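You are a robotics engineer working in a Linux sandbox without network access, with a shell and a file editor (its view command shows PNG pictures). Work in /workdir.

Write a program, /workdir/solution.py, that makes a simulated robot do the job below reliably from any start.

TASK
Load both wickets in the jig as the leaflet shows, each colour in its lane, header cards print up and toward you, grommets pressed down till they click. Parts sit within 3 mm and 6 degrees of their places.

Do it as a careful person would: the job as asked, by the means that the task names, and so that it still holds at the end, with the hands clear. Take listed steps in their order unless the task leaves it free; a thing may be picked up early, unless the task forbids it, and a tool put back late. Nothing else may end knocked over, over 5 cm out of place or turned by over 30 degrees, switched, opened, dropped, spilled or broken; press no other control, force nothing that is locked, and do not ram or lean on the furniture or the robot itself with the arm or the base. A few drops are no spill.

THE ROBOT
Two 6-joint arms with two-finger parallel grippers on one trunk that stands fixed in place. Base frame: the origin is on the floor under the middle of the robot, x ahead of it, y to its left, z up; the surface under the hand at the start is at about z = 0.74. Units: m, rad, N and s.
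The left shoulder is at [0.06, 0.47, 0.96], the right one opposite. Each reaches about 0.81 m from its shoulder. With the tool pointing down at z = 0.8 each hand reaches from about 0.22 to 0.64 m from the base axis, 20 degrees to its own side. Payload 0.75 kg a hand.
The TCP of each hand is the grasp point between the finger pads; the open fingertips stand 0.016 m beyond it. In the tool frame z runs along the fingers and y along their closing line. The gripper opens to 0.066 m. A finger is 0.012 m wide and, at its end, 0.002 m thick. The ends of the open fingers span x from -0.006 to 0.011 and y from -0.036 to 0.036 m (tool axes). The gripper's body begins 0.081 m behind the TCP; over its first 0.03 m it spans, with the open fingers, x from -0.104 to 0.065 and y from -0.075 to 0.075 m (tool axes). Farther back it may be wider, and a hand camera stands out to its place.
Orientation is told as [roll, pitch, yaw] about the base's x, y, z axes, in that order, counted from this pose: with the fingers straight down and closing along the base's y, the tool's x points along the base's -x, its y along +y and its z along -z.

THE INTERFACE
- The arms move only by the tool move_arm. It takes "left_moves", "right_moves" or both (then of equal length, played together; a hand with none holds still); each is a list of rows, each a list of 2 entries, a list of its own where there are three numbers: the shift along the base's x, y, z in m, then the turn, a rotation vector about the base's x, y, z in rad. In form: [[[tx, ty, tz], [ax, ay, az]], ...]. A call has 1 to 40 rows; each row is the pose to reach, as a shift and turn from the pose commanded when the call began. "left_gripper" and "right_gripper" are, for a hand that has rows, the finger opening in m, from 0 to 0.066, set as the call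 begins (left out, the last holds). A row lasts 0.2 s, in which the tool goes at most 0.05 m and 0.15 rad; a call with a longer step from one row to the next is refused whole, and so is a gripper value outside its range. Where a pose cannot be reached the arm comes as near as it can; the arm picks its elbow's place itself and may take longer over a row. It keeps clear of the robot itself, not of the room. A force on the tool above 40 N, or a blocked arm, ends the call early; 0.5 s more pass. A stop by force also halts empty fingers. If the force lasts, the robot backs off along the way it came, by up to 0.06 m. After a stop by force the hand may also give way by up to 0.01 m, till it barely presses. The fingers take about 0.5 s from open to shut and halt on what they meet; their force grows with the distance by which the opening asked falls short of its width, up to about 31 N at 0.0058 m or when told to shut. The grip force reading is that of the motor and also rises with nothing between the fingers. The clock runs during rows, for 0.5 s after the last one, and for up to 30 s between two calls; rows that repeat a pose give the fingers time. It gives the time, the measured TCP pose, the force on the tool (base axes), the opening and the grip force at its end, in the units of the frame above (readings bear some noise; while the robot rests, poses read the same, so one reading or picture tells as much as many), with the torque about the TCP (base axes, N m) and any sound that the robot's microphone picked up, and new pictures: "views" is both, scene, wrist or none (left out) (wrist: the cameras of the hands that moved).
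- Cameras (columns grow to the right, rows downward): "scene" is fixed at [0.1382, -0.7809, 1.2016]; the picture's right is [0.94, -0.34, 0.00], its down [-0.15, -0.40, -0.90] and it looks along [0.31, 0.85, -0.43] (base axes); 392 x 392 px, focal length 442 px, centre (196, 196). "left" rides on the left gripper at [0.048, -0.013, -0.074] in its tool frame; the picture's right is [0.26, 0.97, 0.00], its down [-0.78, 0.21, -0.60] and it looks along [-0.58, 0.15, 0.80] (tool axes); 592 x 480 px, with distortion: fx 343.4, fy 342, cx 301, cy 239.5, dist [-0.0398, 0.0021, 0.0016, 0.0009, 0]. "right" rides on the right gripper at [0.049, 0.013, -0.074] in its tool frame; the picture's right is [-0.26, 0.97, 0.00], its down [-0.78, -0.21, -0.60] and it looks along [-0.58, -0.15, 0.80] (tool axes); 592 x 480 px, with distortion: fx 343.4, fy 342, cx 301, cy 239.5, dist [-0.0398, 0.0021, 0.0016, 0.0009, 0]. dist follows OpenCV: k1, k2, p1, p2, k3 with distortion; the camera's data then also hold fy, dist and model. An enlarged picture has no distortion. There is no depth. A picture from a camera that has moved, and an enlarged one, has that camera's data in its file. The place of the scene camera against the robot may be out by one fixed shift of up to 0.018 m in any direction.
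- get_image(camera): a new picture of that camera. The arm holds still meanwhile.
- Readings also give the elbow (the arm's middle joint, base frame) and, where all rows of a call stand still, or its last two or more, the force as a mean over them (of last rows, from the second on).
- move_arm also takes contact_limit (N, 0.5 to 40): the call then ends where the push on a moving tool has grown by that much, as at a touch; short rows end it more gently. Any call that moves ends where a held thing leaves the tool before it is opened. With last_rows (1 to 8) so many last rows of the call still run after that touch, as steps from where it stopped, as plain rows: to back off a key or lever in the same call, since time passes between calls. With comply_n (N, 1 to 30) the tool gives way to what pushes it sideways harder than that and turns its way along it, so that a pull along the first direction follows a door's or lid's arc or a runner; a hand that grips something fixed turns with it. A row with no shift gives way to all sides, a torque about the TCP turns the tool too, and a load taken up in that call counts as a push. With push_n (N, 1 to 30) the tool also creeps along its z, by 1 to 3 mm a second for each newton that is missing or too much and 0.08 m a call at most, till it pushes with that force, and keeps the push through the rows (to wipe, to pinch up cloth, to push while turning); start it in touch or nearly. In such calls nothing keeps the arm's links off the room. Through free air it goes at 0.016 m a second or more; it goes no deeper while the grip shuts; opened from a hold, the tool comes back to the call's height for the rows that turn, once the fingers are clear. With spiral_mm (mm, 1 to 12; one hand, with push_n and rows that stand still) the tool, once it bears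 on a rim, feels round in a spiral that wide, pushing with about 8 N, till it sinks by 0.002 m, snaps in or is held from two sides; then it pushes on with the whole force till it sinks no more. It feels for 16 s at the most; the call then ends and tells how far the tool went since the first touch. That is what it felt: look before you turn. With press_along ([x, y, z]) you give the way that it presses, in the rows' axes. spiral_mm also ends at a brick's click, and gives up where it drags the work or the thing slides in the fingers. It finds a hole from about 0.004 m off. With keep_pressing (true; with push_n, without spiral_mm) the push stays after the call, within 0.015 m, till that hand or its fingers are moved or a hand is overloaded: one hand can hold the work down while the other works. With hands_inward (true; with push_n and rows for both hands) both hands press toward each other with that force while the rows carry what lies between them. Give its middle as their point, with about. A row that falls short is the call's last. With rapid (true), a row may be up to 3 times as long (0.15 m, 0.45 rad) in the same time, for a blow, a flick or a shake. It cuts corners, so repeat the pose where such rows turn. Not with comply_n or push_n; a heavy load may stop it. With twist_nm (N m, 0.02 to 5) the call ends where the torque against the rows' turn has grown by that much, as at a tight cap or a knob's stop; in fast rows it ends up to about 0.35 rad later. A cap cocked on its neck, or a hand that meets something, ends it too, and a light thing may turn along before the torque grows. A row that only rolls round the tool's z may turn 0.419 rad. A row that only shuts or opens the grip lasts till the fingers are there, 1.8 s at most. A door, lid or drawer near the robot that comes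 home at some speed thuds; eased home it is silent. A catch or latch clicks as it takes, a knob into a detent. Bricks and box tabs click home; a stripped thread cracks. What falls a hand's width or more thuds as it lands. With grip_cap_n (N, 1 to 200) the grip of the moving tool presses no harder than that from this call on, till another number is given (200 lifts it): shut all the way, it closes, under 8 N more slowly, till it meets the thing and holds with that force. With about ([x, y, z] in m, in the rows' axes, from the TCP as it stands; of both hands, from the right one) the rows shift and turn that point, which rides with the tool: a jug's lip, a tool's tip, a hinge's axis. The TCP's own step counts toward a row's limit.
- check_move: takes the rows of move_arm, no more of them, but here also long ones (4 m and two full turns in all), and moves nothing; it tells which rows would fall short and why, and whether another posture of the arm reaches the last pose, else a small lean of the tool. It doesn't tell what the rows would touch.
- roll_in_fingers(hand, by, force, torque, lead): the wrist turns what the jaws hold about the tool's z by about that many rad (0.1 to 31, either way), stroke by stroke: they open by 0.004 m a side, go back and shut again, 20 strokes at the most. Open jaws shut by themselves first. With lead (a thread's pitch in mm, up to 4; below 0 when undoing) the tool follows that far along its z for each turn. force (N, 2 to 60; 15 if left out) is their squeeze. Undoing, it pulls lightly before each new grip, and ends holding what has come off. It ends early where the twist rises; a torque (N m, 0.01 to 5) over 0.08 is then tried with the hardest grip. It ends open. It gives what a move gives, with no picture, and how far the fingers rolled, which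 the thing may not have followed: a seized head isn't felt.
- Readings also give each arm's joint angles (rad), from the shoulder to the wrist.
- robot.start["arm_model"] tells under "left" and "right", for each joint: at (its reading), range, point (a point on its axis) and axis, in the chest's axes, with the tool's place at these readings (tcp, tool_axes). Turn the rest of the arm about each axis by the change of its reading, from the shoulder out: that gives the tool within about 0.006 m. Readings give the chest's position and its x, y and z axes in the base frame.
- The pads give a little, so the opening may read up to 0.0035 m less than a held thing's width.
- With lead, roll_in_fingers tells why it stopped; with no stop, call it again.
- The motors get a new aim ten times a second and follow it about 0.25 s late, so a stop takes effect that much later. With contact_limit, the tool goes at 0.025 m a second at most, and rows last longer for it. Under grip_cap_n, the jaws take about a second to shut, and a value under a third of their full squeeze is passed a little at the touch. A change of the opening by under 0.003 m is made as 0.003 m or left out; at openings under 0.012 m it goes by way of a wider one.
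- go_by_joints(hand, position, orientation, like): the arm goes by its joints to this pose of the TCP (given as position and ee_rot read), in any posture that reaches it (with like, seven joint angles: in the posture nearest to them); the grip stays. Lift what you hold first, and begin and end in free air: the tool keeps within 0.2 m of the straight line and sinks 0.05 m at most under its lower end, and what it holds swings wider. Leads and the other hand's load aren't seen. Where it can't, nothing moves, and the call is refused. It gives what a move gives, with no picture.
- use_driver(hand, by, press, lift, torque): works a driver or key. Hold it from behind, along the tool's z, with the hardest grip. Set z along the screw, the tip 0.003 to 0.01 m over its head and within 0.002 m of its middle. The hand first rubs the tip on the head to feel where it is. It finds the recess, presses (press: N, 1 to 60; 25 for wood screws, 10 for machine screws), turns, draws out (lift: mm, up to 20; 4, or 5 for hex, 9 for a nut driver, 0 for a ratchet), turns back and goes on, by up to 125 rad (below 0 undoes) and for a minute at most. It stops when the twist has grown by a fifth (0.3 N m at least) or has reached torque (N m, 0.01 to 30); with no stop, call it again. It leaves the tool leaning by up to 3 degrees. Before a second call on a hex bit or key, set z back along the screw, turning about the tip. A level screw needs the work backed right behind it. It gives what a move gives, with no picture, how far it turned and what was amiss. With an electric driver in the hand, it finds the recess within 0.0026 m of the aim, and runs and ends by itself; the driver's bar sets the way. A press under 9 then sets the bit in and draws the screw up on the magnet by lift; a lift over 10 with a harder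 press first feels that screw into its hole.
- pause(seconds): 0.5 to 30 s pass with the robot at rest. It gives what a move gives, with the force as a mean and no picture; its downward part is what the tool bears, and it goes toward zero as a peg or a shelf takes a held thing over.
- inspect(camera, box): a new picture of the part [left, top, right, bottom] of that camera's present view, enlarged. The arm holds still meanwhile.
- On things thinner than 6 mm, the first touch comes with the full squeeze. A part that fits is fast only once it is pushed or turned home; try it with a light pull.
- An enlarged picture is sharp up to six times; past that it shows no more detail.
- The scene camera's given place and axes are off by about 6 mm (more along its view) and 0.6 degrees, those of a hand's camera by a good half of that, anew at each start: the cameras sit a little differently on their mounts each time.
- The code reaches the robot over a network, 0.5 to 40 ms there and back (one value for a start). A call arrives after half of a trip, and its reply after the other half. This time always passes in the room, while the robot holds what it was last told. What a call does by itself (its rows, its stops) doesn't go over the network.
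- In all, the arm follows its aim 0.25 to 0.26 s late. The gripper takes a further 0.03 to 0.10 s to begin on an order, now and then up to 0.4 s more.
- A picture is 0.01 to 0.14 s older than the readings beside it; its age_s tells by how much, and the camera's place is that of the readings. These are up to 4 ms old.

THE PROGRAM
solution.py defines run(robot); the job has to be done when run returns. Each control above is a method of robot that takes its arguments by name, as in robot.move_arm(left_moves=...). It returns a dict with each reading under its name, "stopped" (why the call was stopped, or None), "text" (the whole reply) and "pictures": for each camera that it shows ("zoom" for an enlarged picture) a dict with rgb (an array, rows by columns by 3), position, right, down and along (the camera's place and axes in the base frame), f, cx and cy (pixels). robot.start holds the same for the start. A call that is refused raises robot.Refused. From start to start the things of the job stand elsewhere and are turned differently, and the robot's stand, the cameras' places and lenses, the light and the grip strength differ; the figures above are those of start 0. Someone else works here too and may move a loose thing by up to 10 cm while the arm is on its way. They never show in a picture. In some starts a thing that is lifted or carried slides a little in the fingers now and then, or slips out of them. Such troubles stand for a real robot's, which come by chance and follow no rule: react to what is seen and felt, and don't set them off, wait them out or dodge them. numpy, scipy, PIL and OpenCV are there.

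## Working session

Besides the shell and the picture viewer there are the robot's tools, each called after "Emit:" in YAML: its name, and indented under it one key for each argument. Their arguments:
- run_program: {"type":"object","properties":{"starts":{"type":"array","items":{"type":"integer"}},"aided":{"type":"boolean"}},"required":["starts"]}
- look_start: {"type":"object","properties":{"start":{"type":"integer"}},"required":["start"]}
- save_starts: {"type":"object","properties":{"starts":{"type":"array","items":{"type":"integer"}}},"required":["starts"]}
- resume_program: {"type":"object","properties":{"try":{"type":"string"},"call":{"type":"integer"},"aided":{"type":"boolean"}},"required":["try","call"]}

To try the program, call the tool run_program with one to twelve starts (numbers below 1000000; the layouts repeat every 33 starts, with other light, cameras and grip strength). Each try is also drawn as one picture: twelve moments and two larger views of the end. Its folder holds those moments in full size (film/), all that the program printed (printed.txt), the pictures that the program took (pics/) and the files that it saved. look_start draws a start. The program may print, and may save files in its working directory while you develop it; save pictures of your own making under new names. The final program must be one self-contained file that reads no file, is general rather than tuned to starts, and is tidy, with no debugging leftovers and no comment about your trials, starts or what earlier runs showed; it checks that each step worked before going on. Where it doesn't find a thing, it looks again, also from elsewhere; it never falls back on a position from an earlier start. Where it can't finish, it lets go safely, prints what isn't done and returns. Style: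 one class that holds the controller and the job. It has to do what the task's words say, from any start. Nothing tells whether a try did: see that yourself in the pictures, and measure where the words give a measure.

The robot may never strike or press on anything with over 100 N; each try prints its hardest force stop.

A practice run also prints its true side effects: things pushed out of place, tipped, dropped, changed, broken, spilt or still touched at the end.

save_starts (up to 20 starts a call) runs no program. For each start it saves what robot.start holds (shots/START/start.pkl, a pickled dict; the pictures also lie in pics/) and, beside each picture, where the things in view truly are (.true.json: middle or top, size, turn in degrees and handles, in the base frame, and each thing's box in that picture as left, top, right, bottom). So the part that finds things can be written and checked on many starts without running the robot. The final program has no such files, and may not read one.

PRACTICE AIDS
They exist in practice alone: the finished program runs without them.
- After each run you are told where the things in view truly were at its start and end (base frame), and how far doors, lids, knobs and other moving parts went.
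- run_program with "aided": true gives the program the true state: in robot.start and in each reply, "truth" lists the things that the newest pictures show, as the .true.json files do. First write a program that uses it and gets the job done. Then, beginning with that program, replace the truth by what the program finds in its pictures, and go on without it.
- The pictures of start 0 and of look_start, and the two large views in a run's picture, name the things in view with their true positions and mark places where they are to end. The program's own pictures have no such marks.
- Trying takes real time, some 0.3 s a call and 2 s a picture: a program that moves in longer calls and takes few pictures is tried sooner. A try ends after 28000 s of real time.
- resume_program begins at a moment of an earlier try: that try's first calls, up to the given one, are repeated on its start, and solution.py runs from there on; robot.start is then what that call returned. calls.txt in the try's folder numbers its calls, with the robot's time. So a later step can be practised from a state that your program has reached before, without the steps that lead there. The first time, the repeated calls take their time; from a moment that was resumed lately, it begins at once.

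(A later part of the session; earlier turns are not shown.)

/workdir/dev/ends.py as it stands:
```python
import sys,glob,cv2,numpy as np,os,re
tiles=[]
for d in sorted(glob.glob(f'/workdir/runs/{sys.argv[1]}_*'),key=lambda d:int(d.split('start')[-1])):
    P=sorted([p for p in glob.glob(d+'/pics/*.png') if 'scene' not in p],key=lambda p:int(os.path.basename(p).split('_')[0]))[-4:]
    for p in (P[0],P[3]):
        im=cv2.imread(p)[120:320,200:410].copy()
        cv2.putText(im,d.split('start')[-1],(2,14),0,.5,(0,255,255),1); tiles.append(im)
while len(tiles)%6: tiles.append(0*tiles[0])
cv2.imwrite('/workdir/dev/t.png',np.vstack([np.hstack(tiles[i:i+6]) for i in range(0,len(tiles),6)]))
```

Emit:
run_program:
  starts: [396,397,398,402,404,405,406,407,409,412,416,417]
  aided: false

```text
start 396: the program ran to its end; ended at 1336 s after 939 calls; force stops 0; side effects: none; picture: runs/073_start396/film.png
truly, at the start (base frame, m): wire wicket middle [0.467, 0.214, 0.786], turned -106.0 degrees; backing card middle [0.345, 0.386, 0.756], turned -107.0 degrees; blue bag wad middle [0.319, 0.13, 0.747], turned -88.0 degrees; blue bag wad middle [0.308, 0.257, 0.747], turned -81.0 degrees; header card middle [0.49, 0.341, 0.756], turned -107.0 degrees; wire wicket middle [0.487, -0.211, 0.786], turned -81.0 degrees; backing card middle [0.368, -0.337, 0.756], turned -86.0 degrees; pink bag wad middle [0.329, -0.143, 0.747], turned -98.0 degrees; pink bag wad middle [0.322, -0.247, 0.747], turned -83.0 degrees; header card middle [0.52, -0.326, 0.756], turned -86.0 degrees; rubber grommet middle [0.522, 0.185, 0.746], turned -3.0 degrees; rubber grommet middle [0.566, 0.341, 0.746], turned -178.0 degrees; rubber grommet middle [0.652, -0.222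, 0.746], turned -171.0 degrees; rubber grommet middle [0.498, -0.15, 0.746], turned 122.0 degrees; wire holder middle [0.467, 0.214, 0.753], turned -106.0 degrees; wire holder middle [0.487, -0.211, 0.753], turned -81.0 degrees
truly, at the end (base frame, m): wire wicket middle [0.48, 0.052, 0.786], turned -90.0 degrees; backing card middle [0.402, 0.052, 0.768], turned -90.0 degrees; blue bag wad middle [0.402, 0.052, 0.791], turned -90.0 degrees; blue bag wad middle [0.402, 0.052, 0.777], turned -90.0 degrees; header card middle [0.474, 0.052, 0.8], turned -90.0 degrees; wire wicket middle [0.48, -0.052, 0.786], turned -90.0 degrees; pink bag wad middle [0.403, -0.052, 0.791], turned -90.0 degrees; pink bag wad middle [0.403, -0.052, 0.777], turned -90.0 degrees; header card middle [0.475, -0.052, 0.8], turned -90.0 degrees; rubber grommet middle [0.48, 0.036, 0.809], turned 48.0 degrees; rubber grommet middle [0.48, 0.068, 0.809], turned 152.0 degrees; rubber grommet middle [0.48, -0.068, 0.808], turned -157.0 degrees; rubber grommet middle [0.48, -0.036, 0.808], turned 108.0 degrees; card rest middle [0.389, 0.372, 0.747], turned -107.0 degrees; card rest middle [0.415, -0.334, 0.747], turned -86.0 degrees; wire holder middle [0.466, 0.214, 0.753], turned -106.0 degrees
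Trouble: the grommet isn't where it was
Done: both wickets are loaded.

start 397: the program ran to its end; ended at 1795 s after 1253 calls; force stops 0; side effects: none; picture: runs/073_start397/film.png
truly, at the start (base frame, m): wire wicket middle [0.534, 0.247, 0.786], turned -72.0 degrees; backing card middle [0.369, 0.451, 0.756], turned -94.0 degrees; blue bag wad middle [0.372, 0.236, 0.747], turned -87.0 degrees; blue bag wad middle [0.337, 0.36, 0.747], turned -86.0 degrees; header card middle [0.521, 0.44, 0.756], turned -94.0 degrees; wire wicket middle [0.553, -0.055, 0.786], turned -70.0 degrees; backing card middle [0.318, -0.259, 0.756], turned -117.0 degrees; pink bag wad middle [0.309, -0.048, 0.747], turned -91.0 degrees; pink bag wad middle [0.298, -0.13, 0.747], turned -90.0 degrees; header card middle [0.453, -0.328, 0.756], turned -117.0 degrees; rubber grommet middle [0.599, 0.387, 0.746], turned -29.0 degrees; rubber grommet middle [0.347, 0.516, 0.746], turned -39.0 degrees; rubber grommet middle [0.556, 0.014, 0.746], turned -151.0 degrees; rubber grommet middle [0.496, -0.045, 0.746], turned -155.0 degrees; card rest middle [0.36, -0.28, 0.747], turned -117.0 degrees; wire holder middle [0.534, 0.247, 0.753], turned -72.0 degrees
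truly, at the end (base frame, m): wire wicket middle [0.48, 0.152, 0.786], turned -90.0 degrees; backing card middle [0.402, 0.153, 0.768], turned -90.0 degrees; blue bag wad middle [0.402, 0.152, 0.791], turned -90.0 degrees; blue bag wad middle [0.402, 0.152, 0.777], turned -90.0 degrees; header card middle [0.474, 0.152, 0.8], turned -90.0 degrees; wire wicket middle [0.48, 0.048, 0.786], turned -90.0 degrees; backing card middle [0.403, 0.048, 0.768], turned -90.0 degrees; pink bag wad middle [0.402, 0.048, 0.777], turned -90.0 degrees; pink bag wad middle [0.403, 0.048, 0.791], turned -90.0 degrees; header card middle [0.475, 0.048, 0.8], turned -90.0 degrees; rubber grommet middle [0.48, 0.064, 0.808], turned -59.0 degrees; rubber grommet middle [0.479, 0.136, 0.809], turned 156.0 degrees; rubber grommet middle [0.48, 0.032, 0.808], turned -161.0 degrees; card rest middle [0.416, 0.447, 0.747], turned -94.0 degrees; card rest middle [0.361, -0.28, 0.747], turned -117.0 degrees
Trouble: the left arm stays off its aim
Trouble: the left arm stays off its aim
Done: both wickets are loaded.

start 398: the program ran to its end; ended at 1386 s after 952 calls; force stops 0; side effects: none; picture: runs/073_start398/film.png
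truly, at the start (base frame, m): wire wicket middle [0.487, 0.237, 0.786], turned -90.0 degrees; backing card middle [0.342, 0.458, 0.756], turned -87.0 degrees; blue bag wad middle [0.585, 0.117, 0.747], turned 178.0 degrees; blue bag wad middle [0.282, 0.279, 0.747], turned -68.0 degrees; header card middle [0.494, 0.467, 0.756], turned -87.0 degrees; wire wicket middle [0.493, -0.043, 0.786], turned -104.0 degrees; backing card middle [0.323, -0.245, 0.756], turned -81.0 degrees; pink bag wad middle [0.343, -0.061, 0.747], turned -81.0 degrees; pink bag wad middle [0.328, -0.15, 0.747], turned -91.0 degrees; header card middle [0.473, -0.221, 0.756], turned -81.0 degrees; rubber grommet middle [0.609, 0.344, 0.746], turned 58.0 degrees; rubber grommet middle [0.658, -0.13, 0.746], turned -102.0 degrees; rubber grommet middle [0.565, -0.159, 0.746], turned 129.0 degrees; card rest middle [0.37, -0.237, 0.747], turned -81.0 degrees; wire holder middle [0.487, 0.237, 0.753], turned -90.0 degrees; wire holder middle [0.493, -0.043, 0.753], turned -104.0 degrees
truly, at the end (base frame, m): wire wicket middle [0.48, 0.152, 0.786], turned -90.0 degrees; backing card middle [0.402, 0.153, 0.768], turned -90.0 degrees; blue bag wad middle [0.402, 0.152, 0.791], turned -90.0 degrees; blue bag wad middle [0.402, 0.153, 0.777], turned -90.0 degrees; header card middle [0.474, 0.152, 0.8], turned -90.0 degrees; wire wicket middle [0.48, 0.048, 0.786], turned -90.0 degrees; backing card middle [0.403, 0.048, 0.768], turned -90.0 degrees; pink bag wad middle [0.403, 0.048, 0.777], turned -90.0 degrees; pink bag wad middle [0.403, 0.048, 0.791], turned -90.0 degrees; header card middle [0.475, 0.048, 0.8], turned -90.0 degrees; rubber grommet middle [0.479, 0.136, 0.809],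 turned -39.0 degrees; rubber grommet middle [0.48, 0.064, 0.808], turned -79.0 degrees; rubber grommet middle [0.48, 0.032, 0.808], turned 152.0 degrees; card rest middle [0.389, 0.461, 0.747], turned -87.0 degrees; card rest middle [0.369, -0.238, 0.747], turned -81.0 degrees; wire holder middle [0.485, 0.237, 0.753], turned -90.0 degrees
Trouble: the right arm stays off its aim
Done: both wickets are loaded.

start 402: the program ran to its end; ended at 1366 s after 893 calls; force stops 0; side effects: none; picture: runs/073_start402/film.png
truly, at the start (base frame, m): wire wicket middle [0.497, 0.269, 0.786], turned -93.0 degrees; backing card middle [0.348, 0.445, 0.756], turned -90.0 degrees; blue bag wad middle [0.291, 0.265, 0.747], turned -105.0 degrees; blue bag wad middle [0.309, 0.369, 0.747], turned -91.0 degrees; header card middle [0.5, 0.445, 0.756], turned -90.0 degrees; wire wicket middle [0.589, -0.057, 0.786], turned -72.0 degrees; backing card middle [0.329, -0.29, 0.756], turned -95.0 degrees; pink bag wad middle [0.31, -0.072, 0.747], turned -87.0 degrees; pink bag wad middle [0.362, -0.151, 0.747], turned -89.0 degrees; header card middle [0.48, -0.303, 0.756], turned -95.0 degrees; rubber grommet middle [0.398, 0.561, 0.746], turned 32.0 degrees; rubber grommet middle [0.489, 0.5, 0.746], turned 27.0 degrees; rubber grommet middle [0.595, 0.126, 0.746], turned 128.0 degrees; rubber grommet middle [0.574, -0.15, 0.746], turned -122.0 degrees; wire holder middle [0.497, 0.269, 0.753], turned -93.0 degrees; card rest middle [0.376, -0.294, 0.747], turned -95.0 degrees
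truly, at the end (base frame, m): wire wicket middle [0.48, 0.152, 0.786], turned -90.0 degrees; backing card middle [0.402, 0.152, 0.768], turned -90.0 degrees; blue bag wad middle [0.403, 0.152, 0.777], turned -90.0 degrees; blue bag wad middle [0.403, 0.152, 0.791], turned -90.0 degrees; header card middle [0.475, 0.152, 0.8], turned -90.0 degrees; wire wicket middle [0.48, 0.048, 0.786], turned -90.0 degrees; backing card middle [0.402, 0.049, 0.768], turned -90.0 degrees; pink bag wad middle [0.403, 0.048, 0.777], turned -90.0 degrees; pink bag wad middle [0.403, 0.047, 0.791], turned -90.0 degrees; header card middle [0.475, 0.047, 0.8], turned -90.0 degrees; rubber grommet middle [0.48, 0.136, 0.808], turned -15.0 degrees; rubber grommet middle [0.48, 0.064, 0.808], turned 107.0 degrees; rubber grommet middle [0.48, 0.032, 0.808], turned -102.0 degrees; card rest middle [0.395, 0.445, 0.747], turned -90.0 degrees; card rest middle [0.375, -0.294, 0.747], turned -95.0 degrees; wire holder middle [0.495, 0.269, 0.753], turned -93.0 degrees
Trouble: the pink isn't where it was
Done: both wickets are loaded.

start 404: the program ran to its end; ended at 1713 s after 1185 calls; force stops 0; side effects: none; picture: runs/073_start404/film.png
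truly, at the start (base frame, m): wire wicket middle [0.553, 0.187, 0.786], turned -84.0 degrees; backing card middle [0.388, 0.317, 0.756], turned -72.0 degrees; blue bag wad middle [0.379, 0.18, 0.747], turned -86.0 degrees; blue bag wad middle [0.415, 0.472, 0.747], turned 100.0 degrees; header card middle [0.533, 0.363, 0.756], turned -72.0 degrees; wire wicket middle [0.574, -0.158, 0.786], turned -103.0 degrees; backing card middle [0.367, -0.371, 0.756], turned -106.0 degrees; pink bag wad middle [0.36, -0.142, 0.747], turned -101.0 degrees; pink bag wad middle [0.476, -0.265, 0.747], turned -89.0 degrees; header card middle [0.513, -0.413, 0.756], turned -106.0 degrees; rubber grommet middle [0.609, -0.049, 0.746], turned 122.0 degrees; rubber grommet middle [0.671, 0.282, 0.746], turned -149.0 degrees; rubber grommet middle [0.598, -0.288, 0.746], turned 128.0 degrees; rubber grommet middle [0.627, 0.05, 0.746], turned 112.0 degrees; card rest middle [0.412, -0.384, 0.747], turned -106.0 degrees; wire holder middle [0.574, -0.158, 0.753], turned -103.0 degrees
truly, at the end (base frame, m): wire wicket middle [0.53, 0.052, 0.786], turned -90.0 degrees; backing card middle [0.453, 0.051, 0.768], turned -90.0 degrees; blue bag wad middle [0.453, 0.052, 0.777], turned -90.0 degrees; blue bag wad middle [0.453, 0.052, 0.791], turned -90.0 degrees; header card middle [0.525, 0.052, 0.8], turned -90.0 degrees; backing card middle [0.453, -0.052, 0.768], turned -90.0 degrees; pink bag wad middle [0.453, -0.05, 0.791], turned -91.0 degrees; pink bag wad middle [0.453, -0.052, 0.777], turned -90.0 degrees; header card middle [0.525, -0.052, 0.8], turned -91.0 degrees; rubber grommet middle [0.53, 0.036, 0.808], turned -119.0 degrees; rubber grommet middle [0.53, 0.068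, 0.808], turned 25.0 degrees; card rest middle [0.412, -0.384, 0.747], turned -106.0 degrees; card rest middle [0.433, 0.331, 0.747], turned -72.0 degrees
Trouble: the right arm stays off its aim
Done: both wickets are loaded.

start 405: the program ran to its end; ended at 2680 s after 1368 calls; force stops 1, the hardest at 40 N; side effects: none; picture: runs/073_start405/film.png
truly, at the start (base frame, m): wire wicket middle [0.5, 0.193, 0.786], turned -87.0 degrees; backing card middle [0.43, 0.306, 0.756], turned -90.0 degrees; blue bag wad middle [0.398, 0.115, 0.747], turned -90.0 degrees; blue bag wad middle [0.359, 0.206, 0.747], turned -100.0 degrees; header card middle [0.582, 0.305, 0.756], turned -90.0 degrees; wire wicket middle [0.538, -0.208, 0.786], turned -71.0 degrees; backing card middle [0.354, -0.44, 0.756], turned -76.0 degrees; pink bag wad middle [0.389, -0.22, 0.747], turned 93.0 degrees; pink bag wad middle [0.379, -0.314, 0.747], turned -91.0 degrees; header card middle [0.502, -0.402, 0.756], turned -76.0 degrees; rubber grommet middle [0.618, 0.089, 0.746], turned 9.0 degrees; rubber grommet middle [0.546, 0.061, 0.746], turned -8.0 degrees; rubber grommet middle [0.539, -0.329, 0.746], turned 75.0 degrees; rubber grommet middle [0.603, -0.208, 0.746], turned 121.0 degrees; wire holder middle [0.538, -0.208, 0.753], turned -71.0 degrees; card rest middle [0.4, -0.428, 0.747], turned -76.0 degrees
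truly, at the end (base frame, m): backing card middle [0.452, 0.001, 0.768], turned -90.0 degrees; blue bag wad middle [0.452, 0.001, 0.777], turned -90.0 degrees; blue bag wad middle [0.451, 0.001, 0.791], turned -90.0 degrees; header card middle [0.503, 0.002, 0.8], turned -90.0 degrees; pink bag wad middle [0.452, -0.102, 0.791], turned -90.0 degrees; header card middle [0.502, -0.402, 0.756], turned -76.0 degrees; card rest middle [0.4, -0.428, 0.747], turned -76.0 degrees; card rest middle [0.48, 0.302, 0.747], turned -90.0 degrees
Trouble: the header isn't where it was
Trouble: the header doesn't show in the fingers
Trouble: the header isn't where it was
Trouble: the header doesn't show in the fingers
Trouble: the header doesn't show in the fingers
Trouble: the header isn't where it was
Trouble: the header isn't where it was
Trouble: the header isn't where it was
Trouble: the header isn't where it was
Trouble: the header isn't where it was
Trouble: the left arm stays off its aim
Trouble: the header doesn't show in the fingers
Trouble: the header isn't where it was
Trouble: the header isn't where it was
Trouble: the header doesn't show in the fingers
Trouble: the left arm stays off its aim
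Trouble: the right arm was stopped: stopped in row 2 (right hand): the force on the tool passed its limit at 40 N (the readings are from after the stop); the commanded pose is now the measured one
Trouble: the header isn't where it was
Trouble: the header isn't where it was
Giving up: too many troubles
Not done: the header at height 0.058 m in the blue lane is missing; the header at height 0.058 m in the pink lane is missing; the grommet at height 0.062 m in the blue lane is missing; the grommet at height 0.062 m in the blue lane is missing; the grommet at height 0.062 m in the pink lane is missing; the grommet at height 0.062 m in the pink lane is missing

start 406: the program ran to its end; ended at 1615 s after 1085 calls; force stops 0; side effects: none; picture: runs/073_start406/film.png
truly, at the start (base frame, m): wire wicket middle [0.54, 0.253, 0.786], turned -59.0 degrees; backing card middle [0.406, 0.412, 0.756], turned -89.0 degrees; blue bag wad middle [0.345, 0.206, 0.747], turned -104.0 degrees; blue bag wad middle [0.362, 0.309, 0.747], turned -93.0 degrees; header card middle [0.558, 0.414, 0.756], turned -89.0 degrees; wire wicket middle [0.578, -0.119, 0.786], turned -98.0 degrees; backing card middle [0.388, -0.341, 0.756], turned -86.0 degrees; pink bag wad middle [0.358, -0.131, 0.747], turned -89.0 degrees; pink bag wad middle [0.401, -0.215, 0.747], turned -87.0 degrees; header card middle [0.539, -0.33, 0.756], turned -86.0 degrees; rubber grommet middle [0.506, 0.33, 0.746], turned -46.0 degrees; rubber grommet middle [0.257, -0.037, 0.746], turned -169.0 degrees; rubber grommet middle [0.632, -0.301, 0.746], turned 47.0 degrees; card rest middle [0.435, -0.337, 0.747], turned -86.0 degrees; wire holder middle [0.578, -0.119, 0.753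], turned -98.0 degrees; wire holder middle [0.54, 0.253, 0.753], turned -59.0 degrees
truly, at the end (base frame, m): wire wicket middle [0.53, 0.102, 0.786], turned -90.0 degrees; backing card middle [0.453, 0.102, 0.768], turned -90.0 degrees; blue bag wad middle [0.452, 0.102, 0.777], turned -90.0 degrees; blue bag wad middle [0.452, 0.102, 0.791], turned -90.0 degrees; header card middle [0.524, 0.102, 0.8], turned -90.0 degrees; wire wicket middle [0.53, -0.002, 0.786], turned 90.0 degrees; pink bag wad middle [0.452, -0.002, 0.777], turned -90.0 degrees; pink bag wad middle [0.453, -0.003, 0.791], turned -90.0 degrees; header card middle [0.525, -0.002, 0.8], turned -90.0 degrees; rubber grommet middle [0.53, 0.086, 0.808], turned -85.0 degrees; rubber grommet middle [0.53, 0.118, 0.808], turned -77.0 degrees; rubber grommet middle [0.53, -0.018, 0.808], turned 80.0 degrees; card rest middle [0.453, 0.413, 0.747], turned -89.0 degrees; card rest middle [0.435, -0.337, 0.747], turned -86.0 degrees
Trouble: the right arm stays off its aim
Trouble: the right arm stays off its aim
Trouble: the wicket isn't where it was
Trouble: the right arm was stopped: stopped in row 18 (right hand): the held thing left the tool; the commanded pose is now the measured one
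Done: both wickets are loaded.

start 407: the program ran to its end; ended at 1419 s after 995 calls; force stops 0; side effects: none; picture: runs/073_start407/film.png
truly, at the start (base frame, m): wire wicket middle [0.59, 0.179, 0.786], turned -78.0 degrees; backing card middle [0.449, 0.428, 0.756], turned -81.0 degrees; blue bag wad middle [0.337, 0.224, 0.747], turned 96.0 degrees; blue bag wad middle [0.332, 0.319, 0.747], turned -89.0 degrees; header card middle [0.599, 0.453, 0.756], turned -81.0 degrees; wire wicket middle [0.597, -0.05, 0.786], turned -106.0 degrees; backing card middle [0.348, -0.295, 0.756], turned -90.0 degrees; pink bag wad middle [0.363, -0.129, 0.747], turned -92.0 degrees; pink bag wad middle [0.374, -0.217, 0.747], turned -90.0 degrees; header card middle [0.5, -0.295, 0.756], turned -90.0 degrees; rubber grommet middle [0.551, 0.293, 0.746], turned 46.0 degrees; rubber grommet middle [0.621, 0.027, 0.746], turned 169.0 degrees; rubber grommet middle [0.482, -0.357, 0.746], turned -115.0 degrees; rubber grommet middle [0.339, -0.35, 0.746], turned 31.0 degrees; card rest middle [0.395, -0.295, 0.747], turned -90.0 degrees; wire holder middle [0.597, -0.05, 0.753], turned -106.0 degrees
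truly, at the end (base frame, m): wire wicket middle [0.48, 0.102, 0.786], turned -90.0 degrees; backing card middle [0.402, 0.103, 0.768], turned -90.0 degrees; blue bag wad middle [0.403, 0.102, 0.791], turned -90.0 degrees; blue bag wad middle [0.403, 0.102, 0.777], turned -90.0 degrees; header card middle [0.475, 0.102, 0.8], turned -90.0 degrees; wire wicket middle [0.48, -0.002, 0.786], turned -89.0 degrees; backing card middle [0.402, -0.001, 0.768], turned -90.0 degrees; pink bag wad middle [0.403, -0.002, 0.777], turned -90.0 degrees; pink bag wad middle [0.403, -0.003, 0.791], turned -89.0 degrees; header card middle [0.475, -0.002, 0.8], turned -89.0 degrees; rubber grommet middle [0.48, 0.118, 0.808], turned 25.0 degrees; rubber grommet middle [0.48, 0.086, 0.808], turned -164.0 degrees; rubber grommet middle [0.48, -0.018, 0.808], turned -101.0 degrees; rubber grommet middle [0.48, 0.014, 0.808], turned -104.0 degrees; card rest middle [0.495, 0.436, 0.747], turned -81.0 degrees; card rest middle [0.395, -0.295, 0.747], turned -90.0 degrees
Done: both wickets are loaded.

start 409: the program ran to its end; ended at 1518 s after 1014 calls; force stops 0; side effects: none; picture: runs/073_start409/film.png
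truly, at the start (base frame, m): wire wicket middle [0.515, 0.308, 0.786], turned -118.0 degrees; backing card middle [0.342, 0.484, 0.756], turned -93.0 degrees; blue bag wad middle [0.329, 0.304, 0.747], turned -92.0 degrees; blue bag wad middle [0.341, 0.4, 0.747], turned -91.0 degrees; header card middle [0.494, 0.475, 0.756], turned -93.0 degrees; backing card middle [0.348, -0.195, 0.756], turned -90.0 degrees; pink bag wad middle [0.38, -0.017, 0.747], turned 84.0 degrees; pink bag wad middle [0.368, -0.112, 0.747], turned -93.0 degrees; header card middle [0.5, -0.195, 0.756], turned -90.0 degrees; rubber grommet middle [0.349, -0.27, 0.746], turned 139.0 degrees; rubber grommet middle [0.489, -0.083, 0.746], turned 141.0 degrees; wire holder middle [0.515, 0.308, 0.753], turned -118.0 degrees; wire holder middle [0.557, 0.067, 0.753], turned -71.0 degrees; card rest middle [0.395, -0.195, 0.747], turned -90.0 degrees; card rest middle [0.389, 0.481, 0.747], turned -93.0 degrees; leaflet middle [0.746, 0.09, 0.873], turned -95.0 degrees
truly, at the end (base frame, m): wire wicket middle [0.48, 0.202, 0.786], turned -90.0 degrees; backing card middle [0.403, 0.201, 0.768], turned -90.0 degrees; blue bag wad middle [0.403, 0.201, 0.777], turned -90.0 degrees; blue bag wad middle [0.402, 0.201, 0.791], turned -90.0 degrees; header card middle [0.474, 0.202, 0.8], turned -90.0 degrees; wire wicket middle [0.48, 0.098, 0.786], turned -91.0 degrees; backing card middle [0.402, 0.098, 0.768], turned -90.0 degrees; pink bag wad middle [0.403, 0.099, 0.777], turned -90.0 degrees; pink bag wad middle [0.403, 0.099, 0.791], turned -90.0 degrees; header card middle [0.475, 0.098, 0.8], turned -90.0 degrees; rubber grommet middle [0.48, 0.186, 0.808], turned -101.0 degrees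; rubber grommet middle [0.48, 0.218, 0.808], turned 83.0 degrees; rubber grommet middle [0.48, 0.082, 0.808], turned 111.0 degrees; rubber grommet middle [0.48, 0.114, 0.808], turned -169.0 degrees; card rest middle [0.389, 0.481, 0.747], turned -93.0 degrees; wire holder middle [0.513, 0.309, 0.753], turned -119.0 degrees
Trouble: the pink isn't where it was
Done: both wickets are loaded.

start 412: the program ran to its end; ended at 1360 s after 903 calls; force stops 0; side effects: none; picture: runs/073_start412/film.png
truly, at the start (base frame, m): wire wicket middle [0.484, 0.156, 0.786], turned -61.0 degrees; backing card middle [0.524, 0.347, 0.756], turned -92.0 degrees; blue bag wad middle [0.371, 0.202, 0.747], turned -12.0 degrees; blue bag wad middle [0.549, 0.459, 0.747], turned 102.0 degrees; header card middle [0.676, 0.342, 0.756], turned -92.0 degrees; wire wicket middle [0.634, -0.117, 0.786], turned -115.0 degrees; backing card middle [0.386, -0.351, 0.756], turned -88.0 degrees; pink bag wad middle [0.35, -0.169, 0.747], turned -99.0 degrees; pink bag wad middle [0.399, -0.268, 0.747], turned -92.0 degrees; header card middle [0.538, -0.346, 0.756], turned -88.0 degrees; rubber grommet middle [0.626, -0.022, 0.746], turned 160.0 degrees; rubber grommet middle [0.645, 0.118, 0.746], turned -171.0 degrees; rubber grommet middle [0.6, -0.295, 0.746], turned -13.0 degrees; rubber grommet middle [0.431, -0.435, 0.746], turned -143.0 degrees; wire holder middle [0.484, 0.156, 0.753], turned -61.0 degrees; card rest middle [0.433, -0.349, 0.747], turned -88.0 degrees
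truly, at the end (base frame, m): wire wicket middle [0.53, 0.052, 0.786], turned -89.0 degrees; blue bag wad middle [0.452, 0.052, 0.777], turned -90.0 degrees; blue bag wad middle [0.453, 0.049, 0.791], turned -88.0 degrees; header card middle [0.525, 0.052, 0.8], turned -90.0 degrees; backing card middle [0.452, -0.052, 0.768], turned -90.0 degrees; pink bag wad middle [0.453, -0.052, 0.777], turned -90.0 degrees; pink bag wad middle [0.453, -0.053, 0.791], turned -90.0 degrees; header card middle [0.525, -0.053, 0.8], turned -90.0 degrees; rubber grommet middle [0.53, 0.068, 0.808], turned -83.0 degrees; rubber grommet middle [0.53, 0.036, 0.808], turned 143.0 degrees; card rest middle [0.433, -0.349, 0.747], turned -88.0 degrees; folded teal t-shirt middle [0.397, 0.86, 0.771], turned -89.0 degrees; folded teal t-shirt middle [0.4, 0.864, 0.75], turned -91.0 degrees; card rest middle [0.571, 0.346, 0.747], turned -92.0 degrees
Done: both wickets are loaded.

start 416: the program ran to its end; ended at 1357 s after 931 calls; force stops 0; side effects: none; picture: runs/073_start416/film.png
truly, at the start (base frame, m): wire wicket middle [0.562, 0.149, 0.786], turned -82.0 degrees; backing card middle [0.355, 0.308, 0.756], turned -96.0 degrees; blue bag wad middle [0.34, 0.11, 0.747], turned -93.0 degrees; blue bag wad middle [0.409, 0.212, 0.747], turned -86.0 degrees; header card middle [0.506, 0.293, 0.756], turned -96.0 degrees; wire wicket middle [0.502, -0.217, 0.786], turned -99.0 degrees; backing card middle [0.341, -0.409, 0.756], turned -101.0 degrees; pink bag wad middle [0.317, -0.223, 0.747], turned -88.0 degrees; pink bag wad middle [0.359, -0.309, 0.747], turned -83.0 degrees; header card middle [0.49, -0.439, 0.756], turned -101.0 degrees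; rubber grommet middle [0.564, 0.046, 0.746], turned -78.0 degrees; rubber grommet middle [0.57, 0.009, 0.746], turned 111.0 degrees; card rest middle [0.387, -0.418, 0.747], turned -101.0 degrees; wire holder middle [0.502, -0.217, 0.753], turned -99.0 degrees; wire holder middle [0.562, 0.149, 0.753], turned -82.0 degrees; card rest middle [0.402, 0.303, 0.747], turned -96.0 degrees
truly, at the end (base frame, m): wire wicket middle [0.48, 0.002, 0.786], turned -90.0 degrees; backing card middle [0.402, 0.002, 0.768], turned -90.0 degrees; blue bag wad middle [0.402, 0.002, 0.791], turned -90.0 degrees; header card middle [0.474, 0.001, 0.8], turned -90.0 degrees; backing card middle [0.402, -0.103, 0.768], turned -90.0 degrees; pink bag wad middle [0.402, -0.103, 0.777], turned -90.0 degrees; pink bag wad middle [0.402, -0.102, 0.791], turned -90.0 degrees; header card middle [0.474, -0.103, 0.8], turned -90.0 degrees; rubber grommet middle [0.479, -0.014, 0.809], turned 77.0 degrees; rubber grommet middle [0.479, 0.018, 0.809], turned 153.0 degrees; card rest middle [0.387, -0.418, 0.747], turned -101.0 degrees; card rest middle [0.402, 0.304, 0.747], turned -96.0 degrees
Done: both wickets are loaded.

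start 417: the program ran to its end; ended at 1457 s after 980 calls; force stops 0; side effects: none; picture: runs/073_start417/film.png
truly, at the start (base frame, m): wire wicket middle [0.555, 0.306, 0.786], turned -106.0 degrees; backing card middle [0.354, 0.54, 0.756], turned -99.0 degrees; blue bag wad middle [0.393, 0.301, 0.747], turned -101.0 degrees; blue bag wad middle [0.346, 0.411, 0.747], turned -96.0 degrees; header card middle [0.504, 0.517, 0.756], turned -99.0 degrees; wire wicket middle [0.574, -0.059, 0.786], turned -88.0 degrees; backing card middle [0.481, -0.206, 0.756], turned -83.0 degrees; pink bag wad middle [0.403, 0.014, 0.747], turned -96.0 degrees; pink bag wad middle [0.425, -0.089, 0.747], turned -104.0 degrees; header card middle [0.632, -0.188, 0.756], turned -83.0 degrees; rubber grommet middle [0.572, 0.386, 0.746], turned -24.0 degrees; rubber grommet middle [0.609, 0.411, 0.746], turned -35.0 degrees; rubber grommet middle [0.586, 0.211, 0.746], turned 85.0 degrees; rubber grommet middle [0.431, -0.291, 0.746], turned 151.0 degrees; wire holder middle [0.555, 0.306, 0.753], turned -106.0 degrees; wire holder middle [0.574, -0.059, 0.753], turned -88.0 degrees
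truly, at the end (base frame, m): wire wicket middle [0.53, 0.202, 0.786], turned -90.0 degrees; backing card middle [0.452, 0.202, 0.768], turned -90.0 degrees; blue bag wad middle [0.453, 0.202, 0.777], turned -90.0 degrees; blue bag wad middle [0.453, 0.203, 0.791], turned -91.0 degrees; header card middle [0.524, 0.202, 0.8], turned -90.0 degrees; wire wicket middle [0.53, 0.098, 0.786], turned -90.0 degrees; backing card middle [0.453, 0.099, 0.768], turned -90.0 degrees; pink bag wad middle [0.453, 0.098, 0.791], turned -91.0 degrees; pink bag wad middle [0.452, 0.098, 0.777], turned -91.0 degrees; header card middle [0.524, 0.098, 0.8], turned -90.0 degrees; rubber grommet middle [0.53, 0.186, 0.808], turned -55.0 degrees; rubber grommet middle [0.53, 0.218, 0.808], turned -47.0 degrees; rubber grommet middle [0.53, 0.114, 0.808], turned -159.0 degrees; rubber grommet middle [0.53, 0.082, 0.808], turned -164.0 degrees; card rest middle [0.4, 0.533, 0.747], turned -99.0 degrees; wire holder middle [0.553, 0.307, 0.753], turned -106.0 degrees
Trouble: the grommet isn't where it was
Done: both wickets are loaded.
```

```bash
cd /workdir && python dev/ends.py 073; cat runs/073_start405/printed.txt; ls runs/073_start405 | head; ls runs/073_start405/pics | wc -l; cat dev/calls.py; cat dev/useq.py; cat dev/lseq.py
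```

```text
Trouble: the header isn't where it was
Trouble: the header doesn't show in the fingers
Trouble: the header isn't where it was
Trouble: the header doesn't show in the fingers
Trouble: the header doesn't show in the fingers
Trouble: the header isn't where it was
Trouble: the header isn't where it was
Trouble: the header isn't where it was
Trouble: the header isn't where it was
Trouble: the header isn't where it was
Trouble: the left arm stays off its aim
Trouble: the header doesn't show in the fingers
Trouble: the header isn't where it was
Trouble: the header isn't where it was
Trouble: the header doesn't show in the fingers
Trouble: the left arm stays off its aim
Trouble: the right arm was stopped: stopped in row 2 (right hand): the force on the tool passed its limit at 40 N (the readings are from after the stop); the commanded pose is now the measured one
Trouble: the header isn't where it was
Trouble: the header isn't where it was
Giving up: too many troubles
Not done: the header at height 0.058 m in the blue lane is missing; the header at height 0.058 m in the pink lane is missing; the grommet at height 0.062 m in the blue lane is missing; the grommet at height 0.062 m in the blue lane is missing; the grommet at height 0.062 m in the pink lane is missing; the grommet at height 0.062 m in the pink lane is missing
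calls.txt
film
film.png
pics
printed.txt
solution.py
602
import pickle,sys,numpy as np
run,a,b=sys.argv[1],int(sys.argv[2]),int(sys.argv[3])
L=pickle.load(open(f'/workdir/runs/{run}/log.pkl','rb'))['log']
for i in range(a,b+1):
    name,k,r=L[i]
    side='left' if 'left_moves' in k or k.get('hand')=='left' else 'right'
    mv=k.get(side+'_moves')
    print(i,name[:4],side[0],len(mv) if mv else '',(np.array(mv[-1][0])*1e3).round(1) if mv else '',{x:y for x,y in k.items() if 'moves' not in x and x not in('hand','position','orientation','like')},(np.array(r[side+'_position'])*1e3).round(1),r[side+'_wrist_force'],round(r[side+'_gripper_width']*1e3,1),r[side+'_grip_force'],(r.get('stopped') or '')[:50])
"""montage of an unlogged run's pictures by file number"""
import sys,glob,os,cv2,numpy as np
run=sys.argv[1]; lo,hi=map(int,sys.argv[2].split('-')); W=int(os.environ.get('W',6)); s=float(os.environ.get('S',.36)); ims=[]
F=sorted((int(os.path.basename(f).split('_')[0]),f) for f in glob.glob(f'/workdir/runs/{run}/pics/*.png'))
for n,f in F:
    if lo<=n<=hi:
        im=cv2.resize(cv2.imread(f),(int(592*s),int(480*s)),interpolation=cv2.INTER_AREA); cv2.putText(im,os.path.basename(f)[:-4],(2,14),0,.5,(0,255,255),1); ims.append(im)
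print(len(ims),[n for n,f in F if lo<=n<=hi])
while len(ims)%W: ims.append(0*ims[0])
cv2.imwrite('/workdir/dev/t.png',np.vstack([np.hstack(ims[i:i+W]) for i in range(0,len(ims),W)]))
import sys; sys.path.insert(0,'/workdir/dev')
from replay import *
ims=[];W=int(os.environ.get('W',6)); s=float(os.environ.get('S',.36))
for a in sys.argv[1:]:
    if '_' in a: run=a; continue
    N=names(run); lo,hi=map(int,a.split('-')) if '-' in a else (int(a),int(a))
    for n in [n for n in N if lo<=n<=hi]:
        cam=list(loadlog(run)['log'][n][2]['pictures'])[0]
        im=cv2.resize(picture(run,n,cam)[...,::-1],(int(592*s),int(480*s)),interpolation=cv2.INTER_AREA); cv2.putText(im,'%s:%d%s'%(run[-2:],n,cam[0]),(2,14),0,.5,(0,255,255),1); ims.append(im)
while len(ims)%W: ims.append(0*ims[0])
cv2.imwrite('/workdir/dev/t.png',np.vstack([np.hstack(ims[i:i+W]) for i in range(0,len(ims),W)])); print(len(ims))
```

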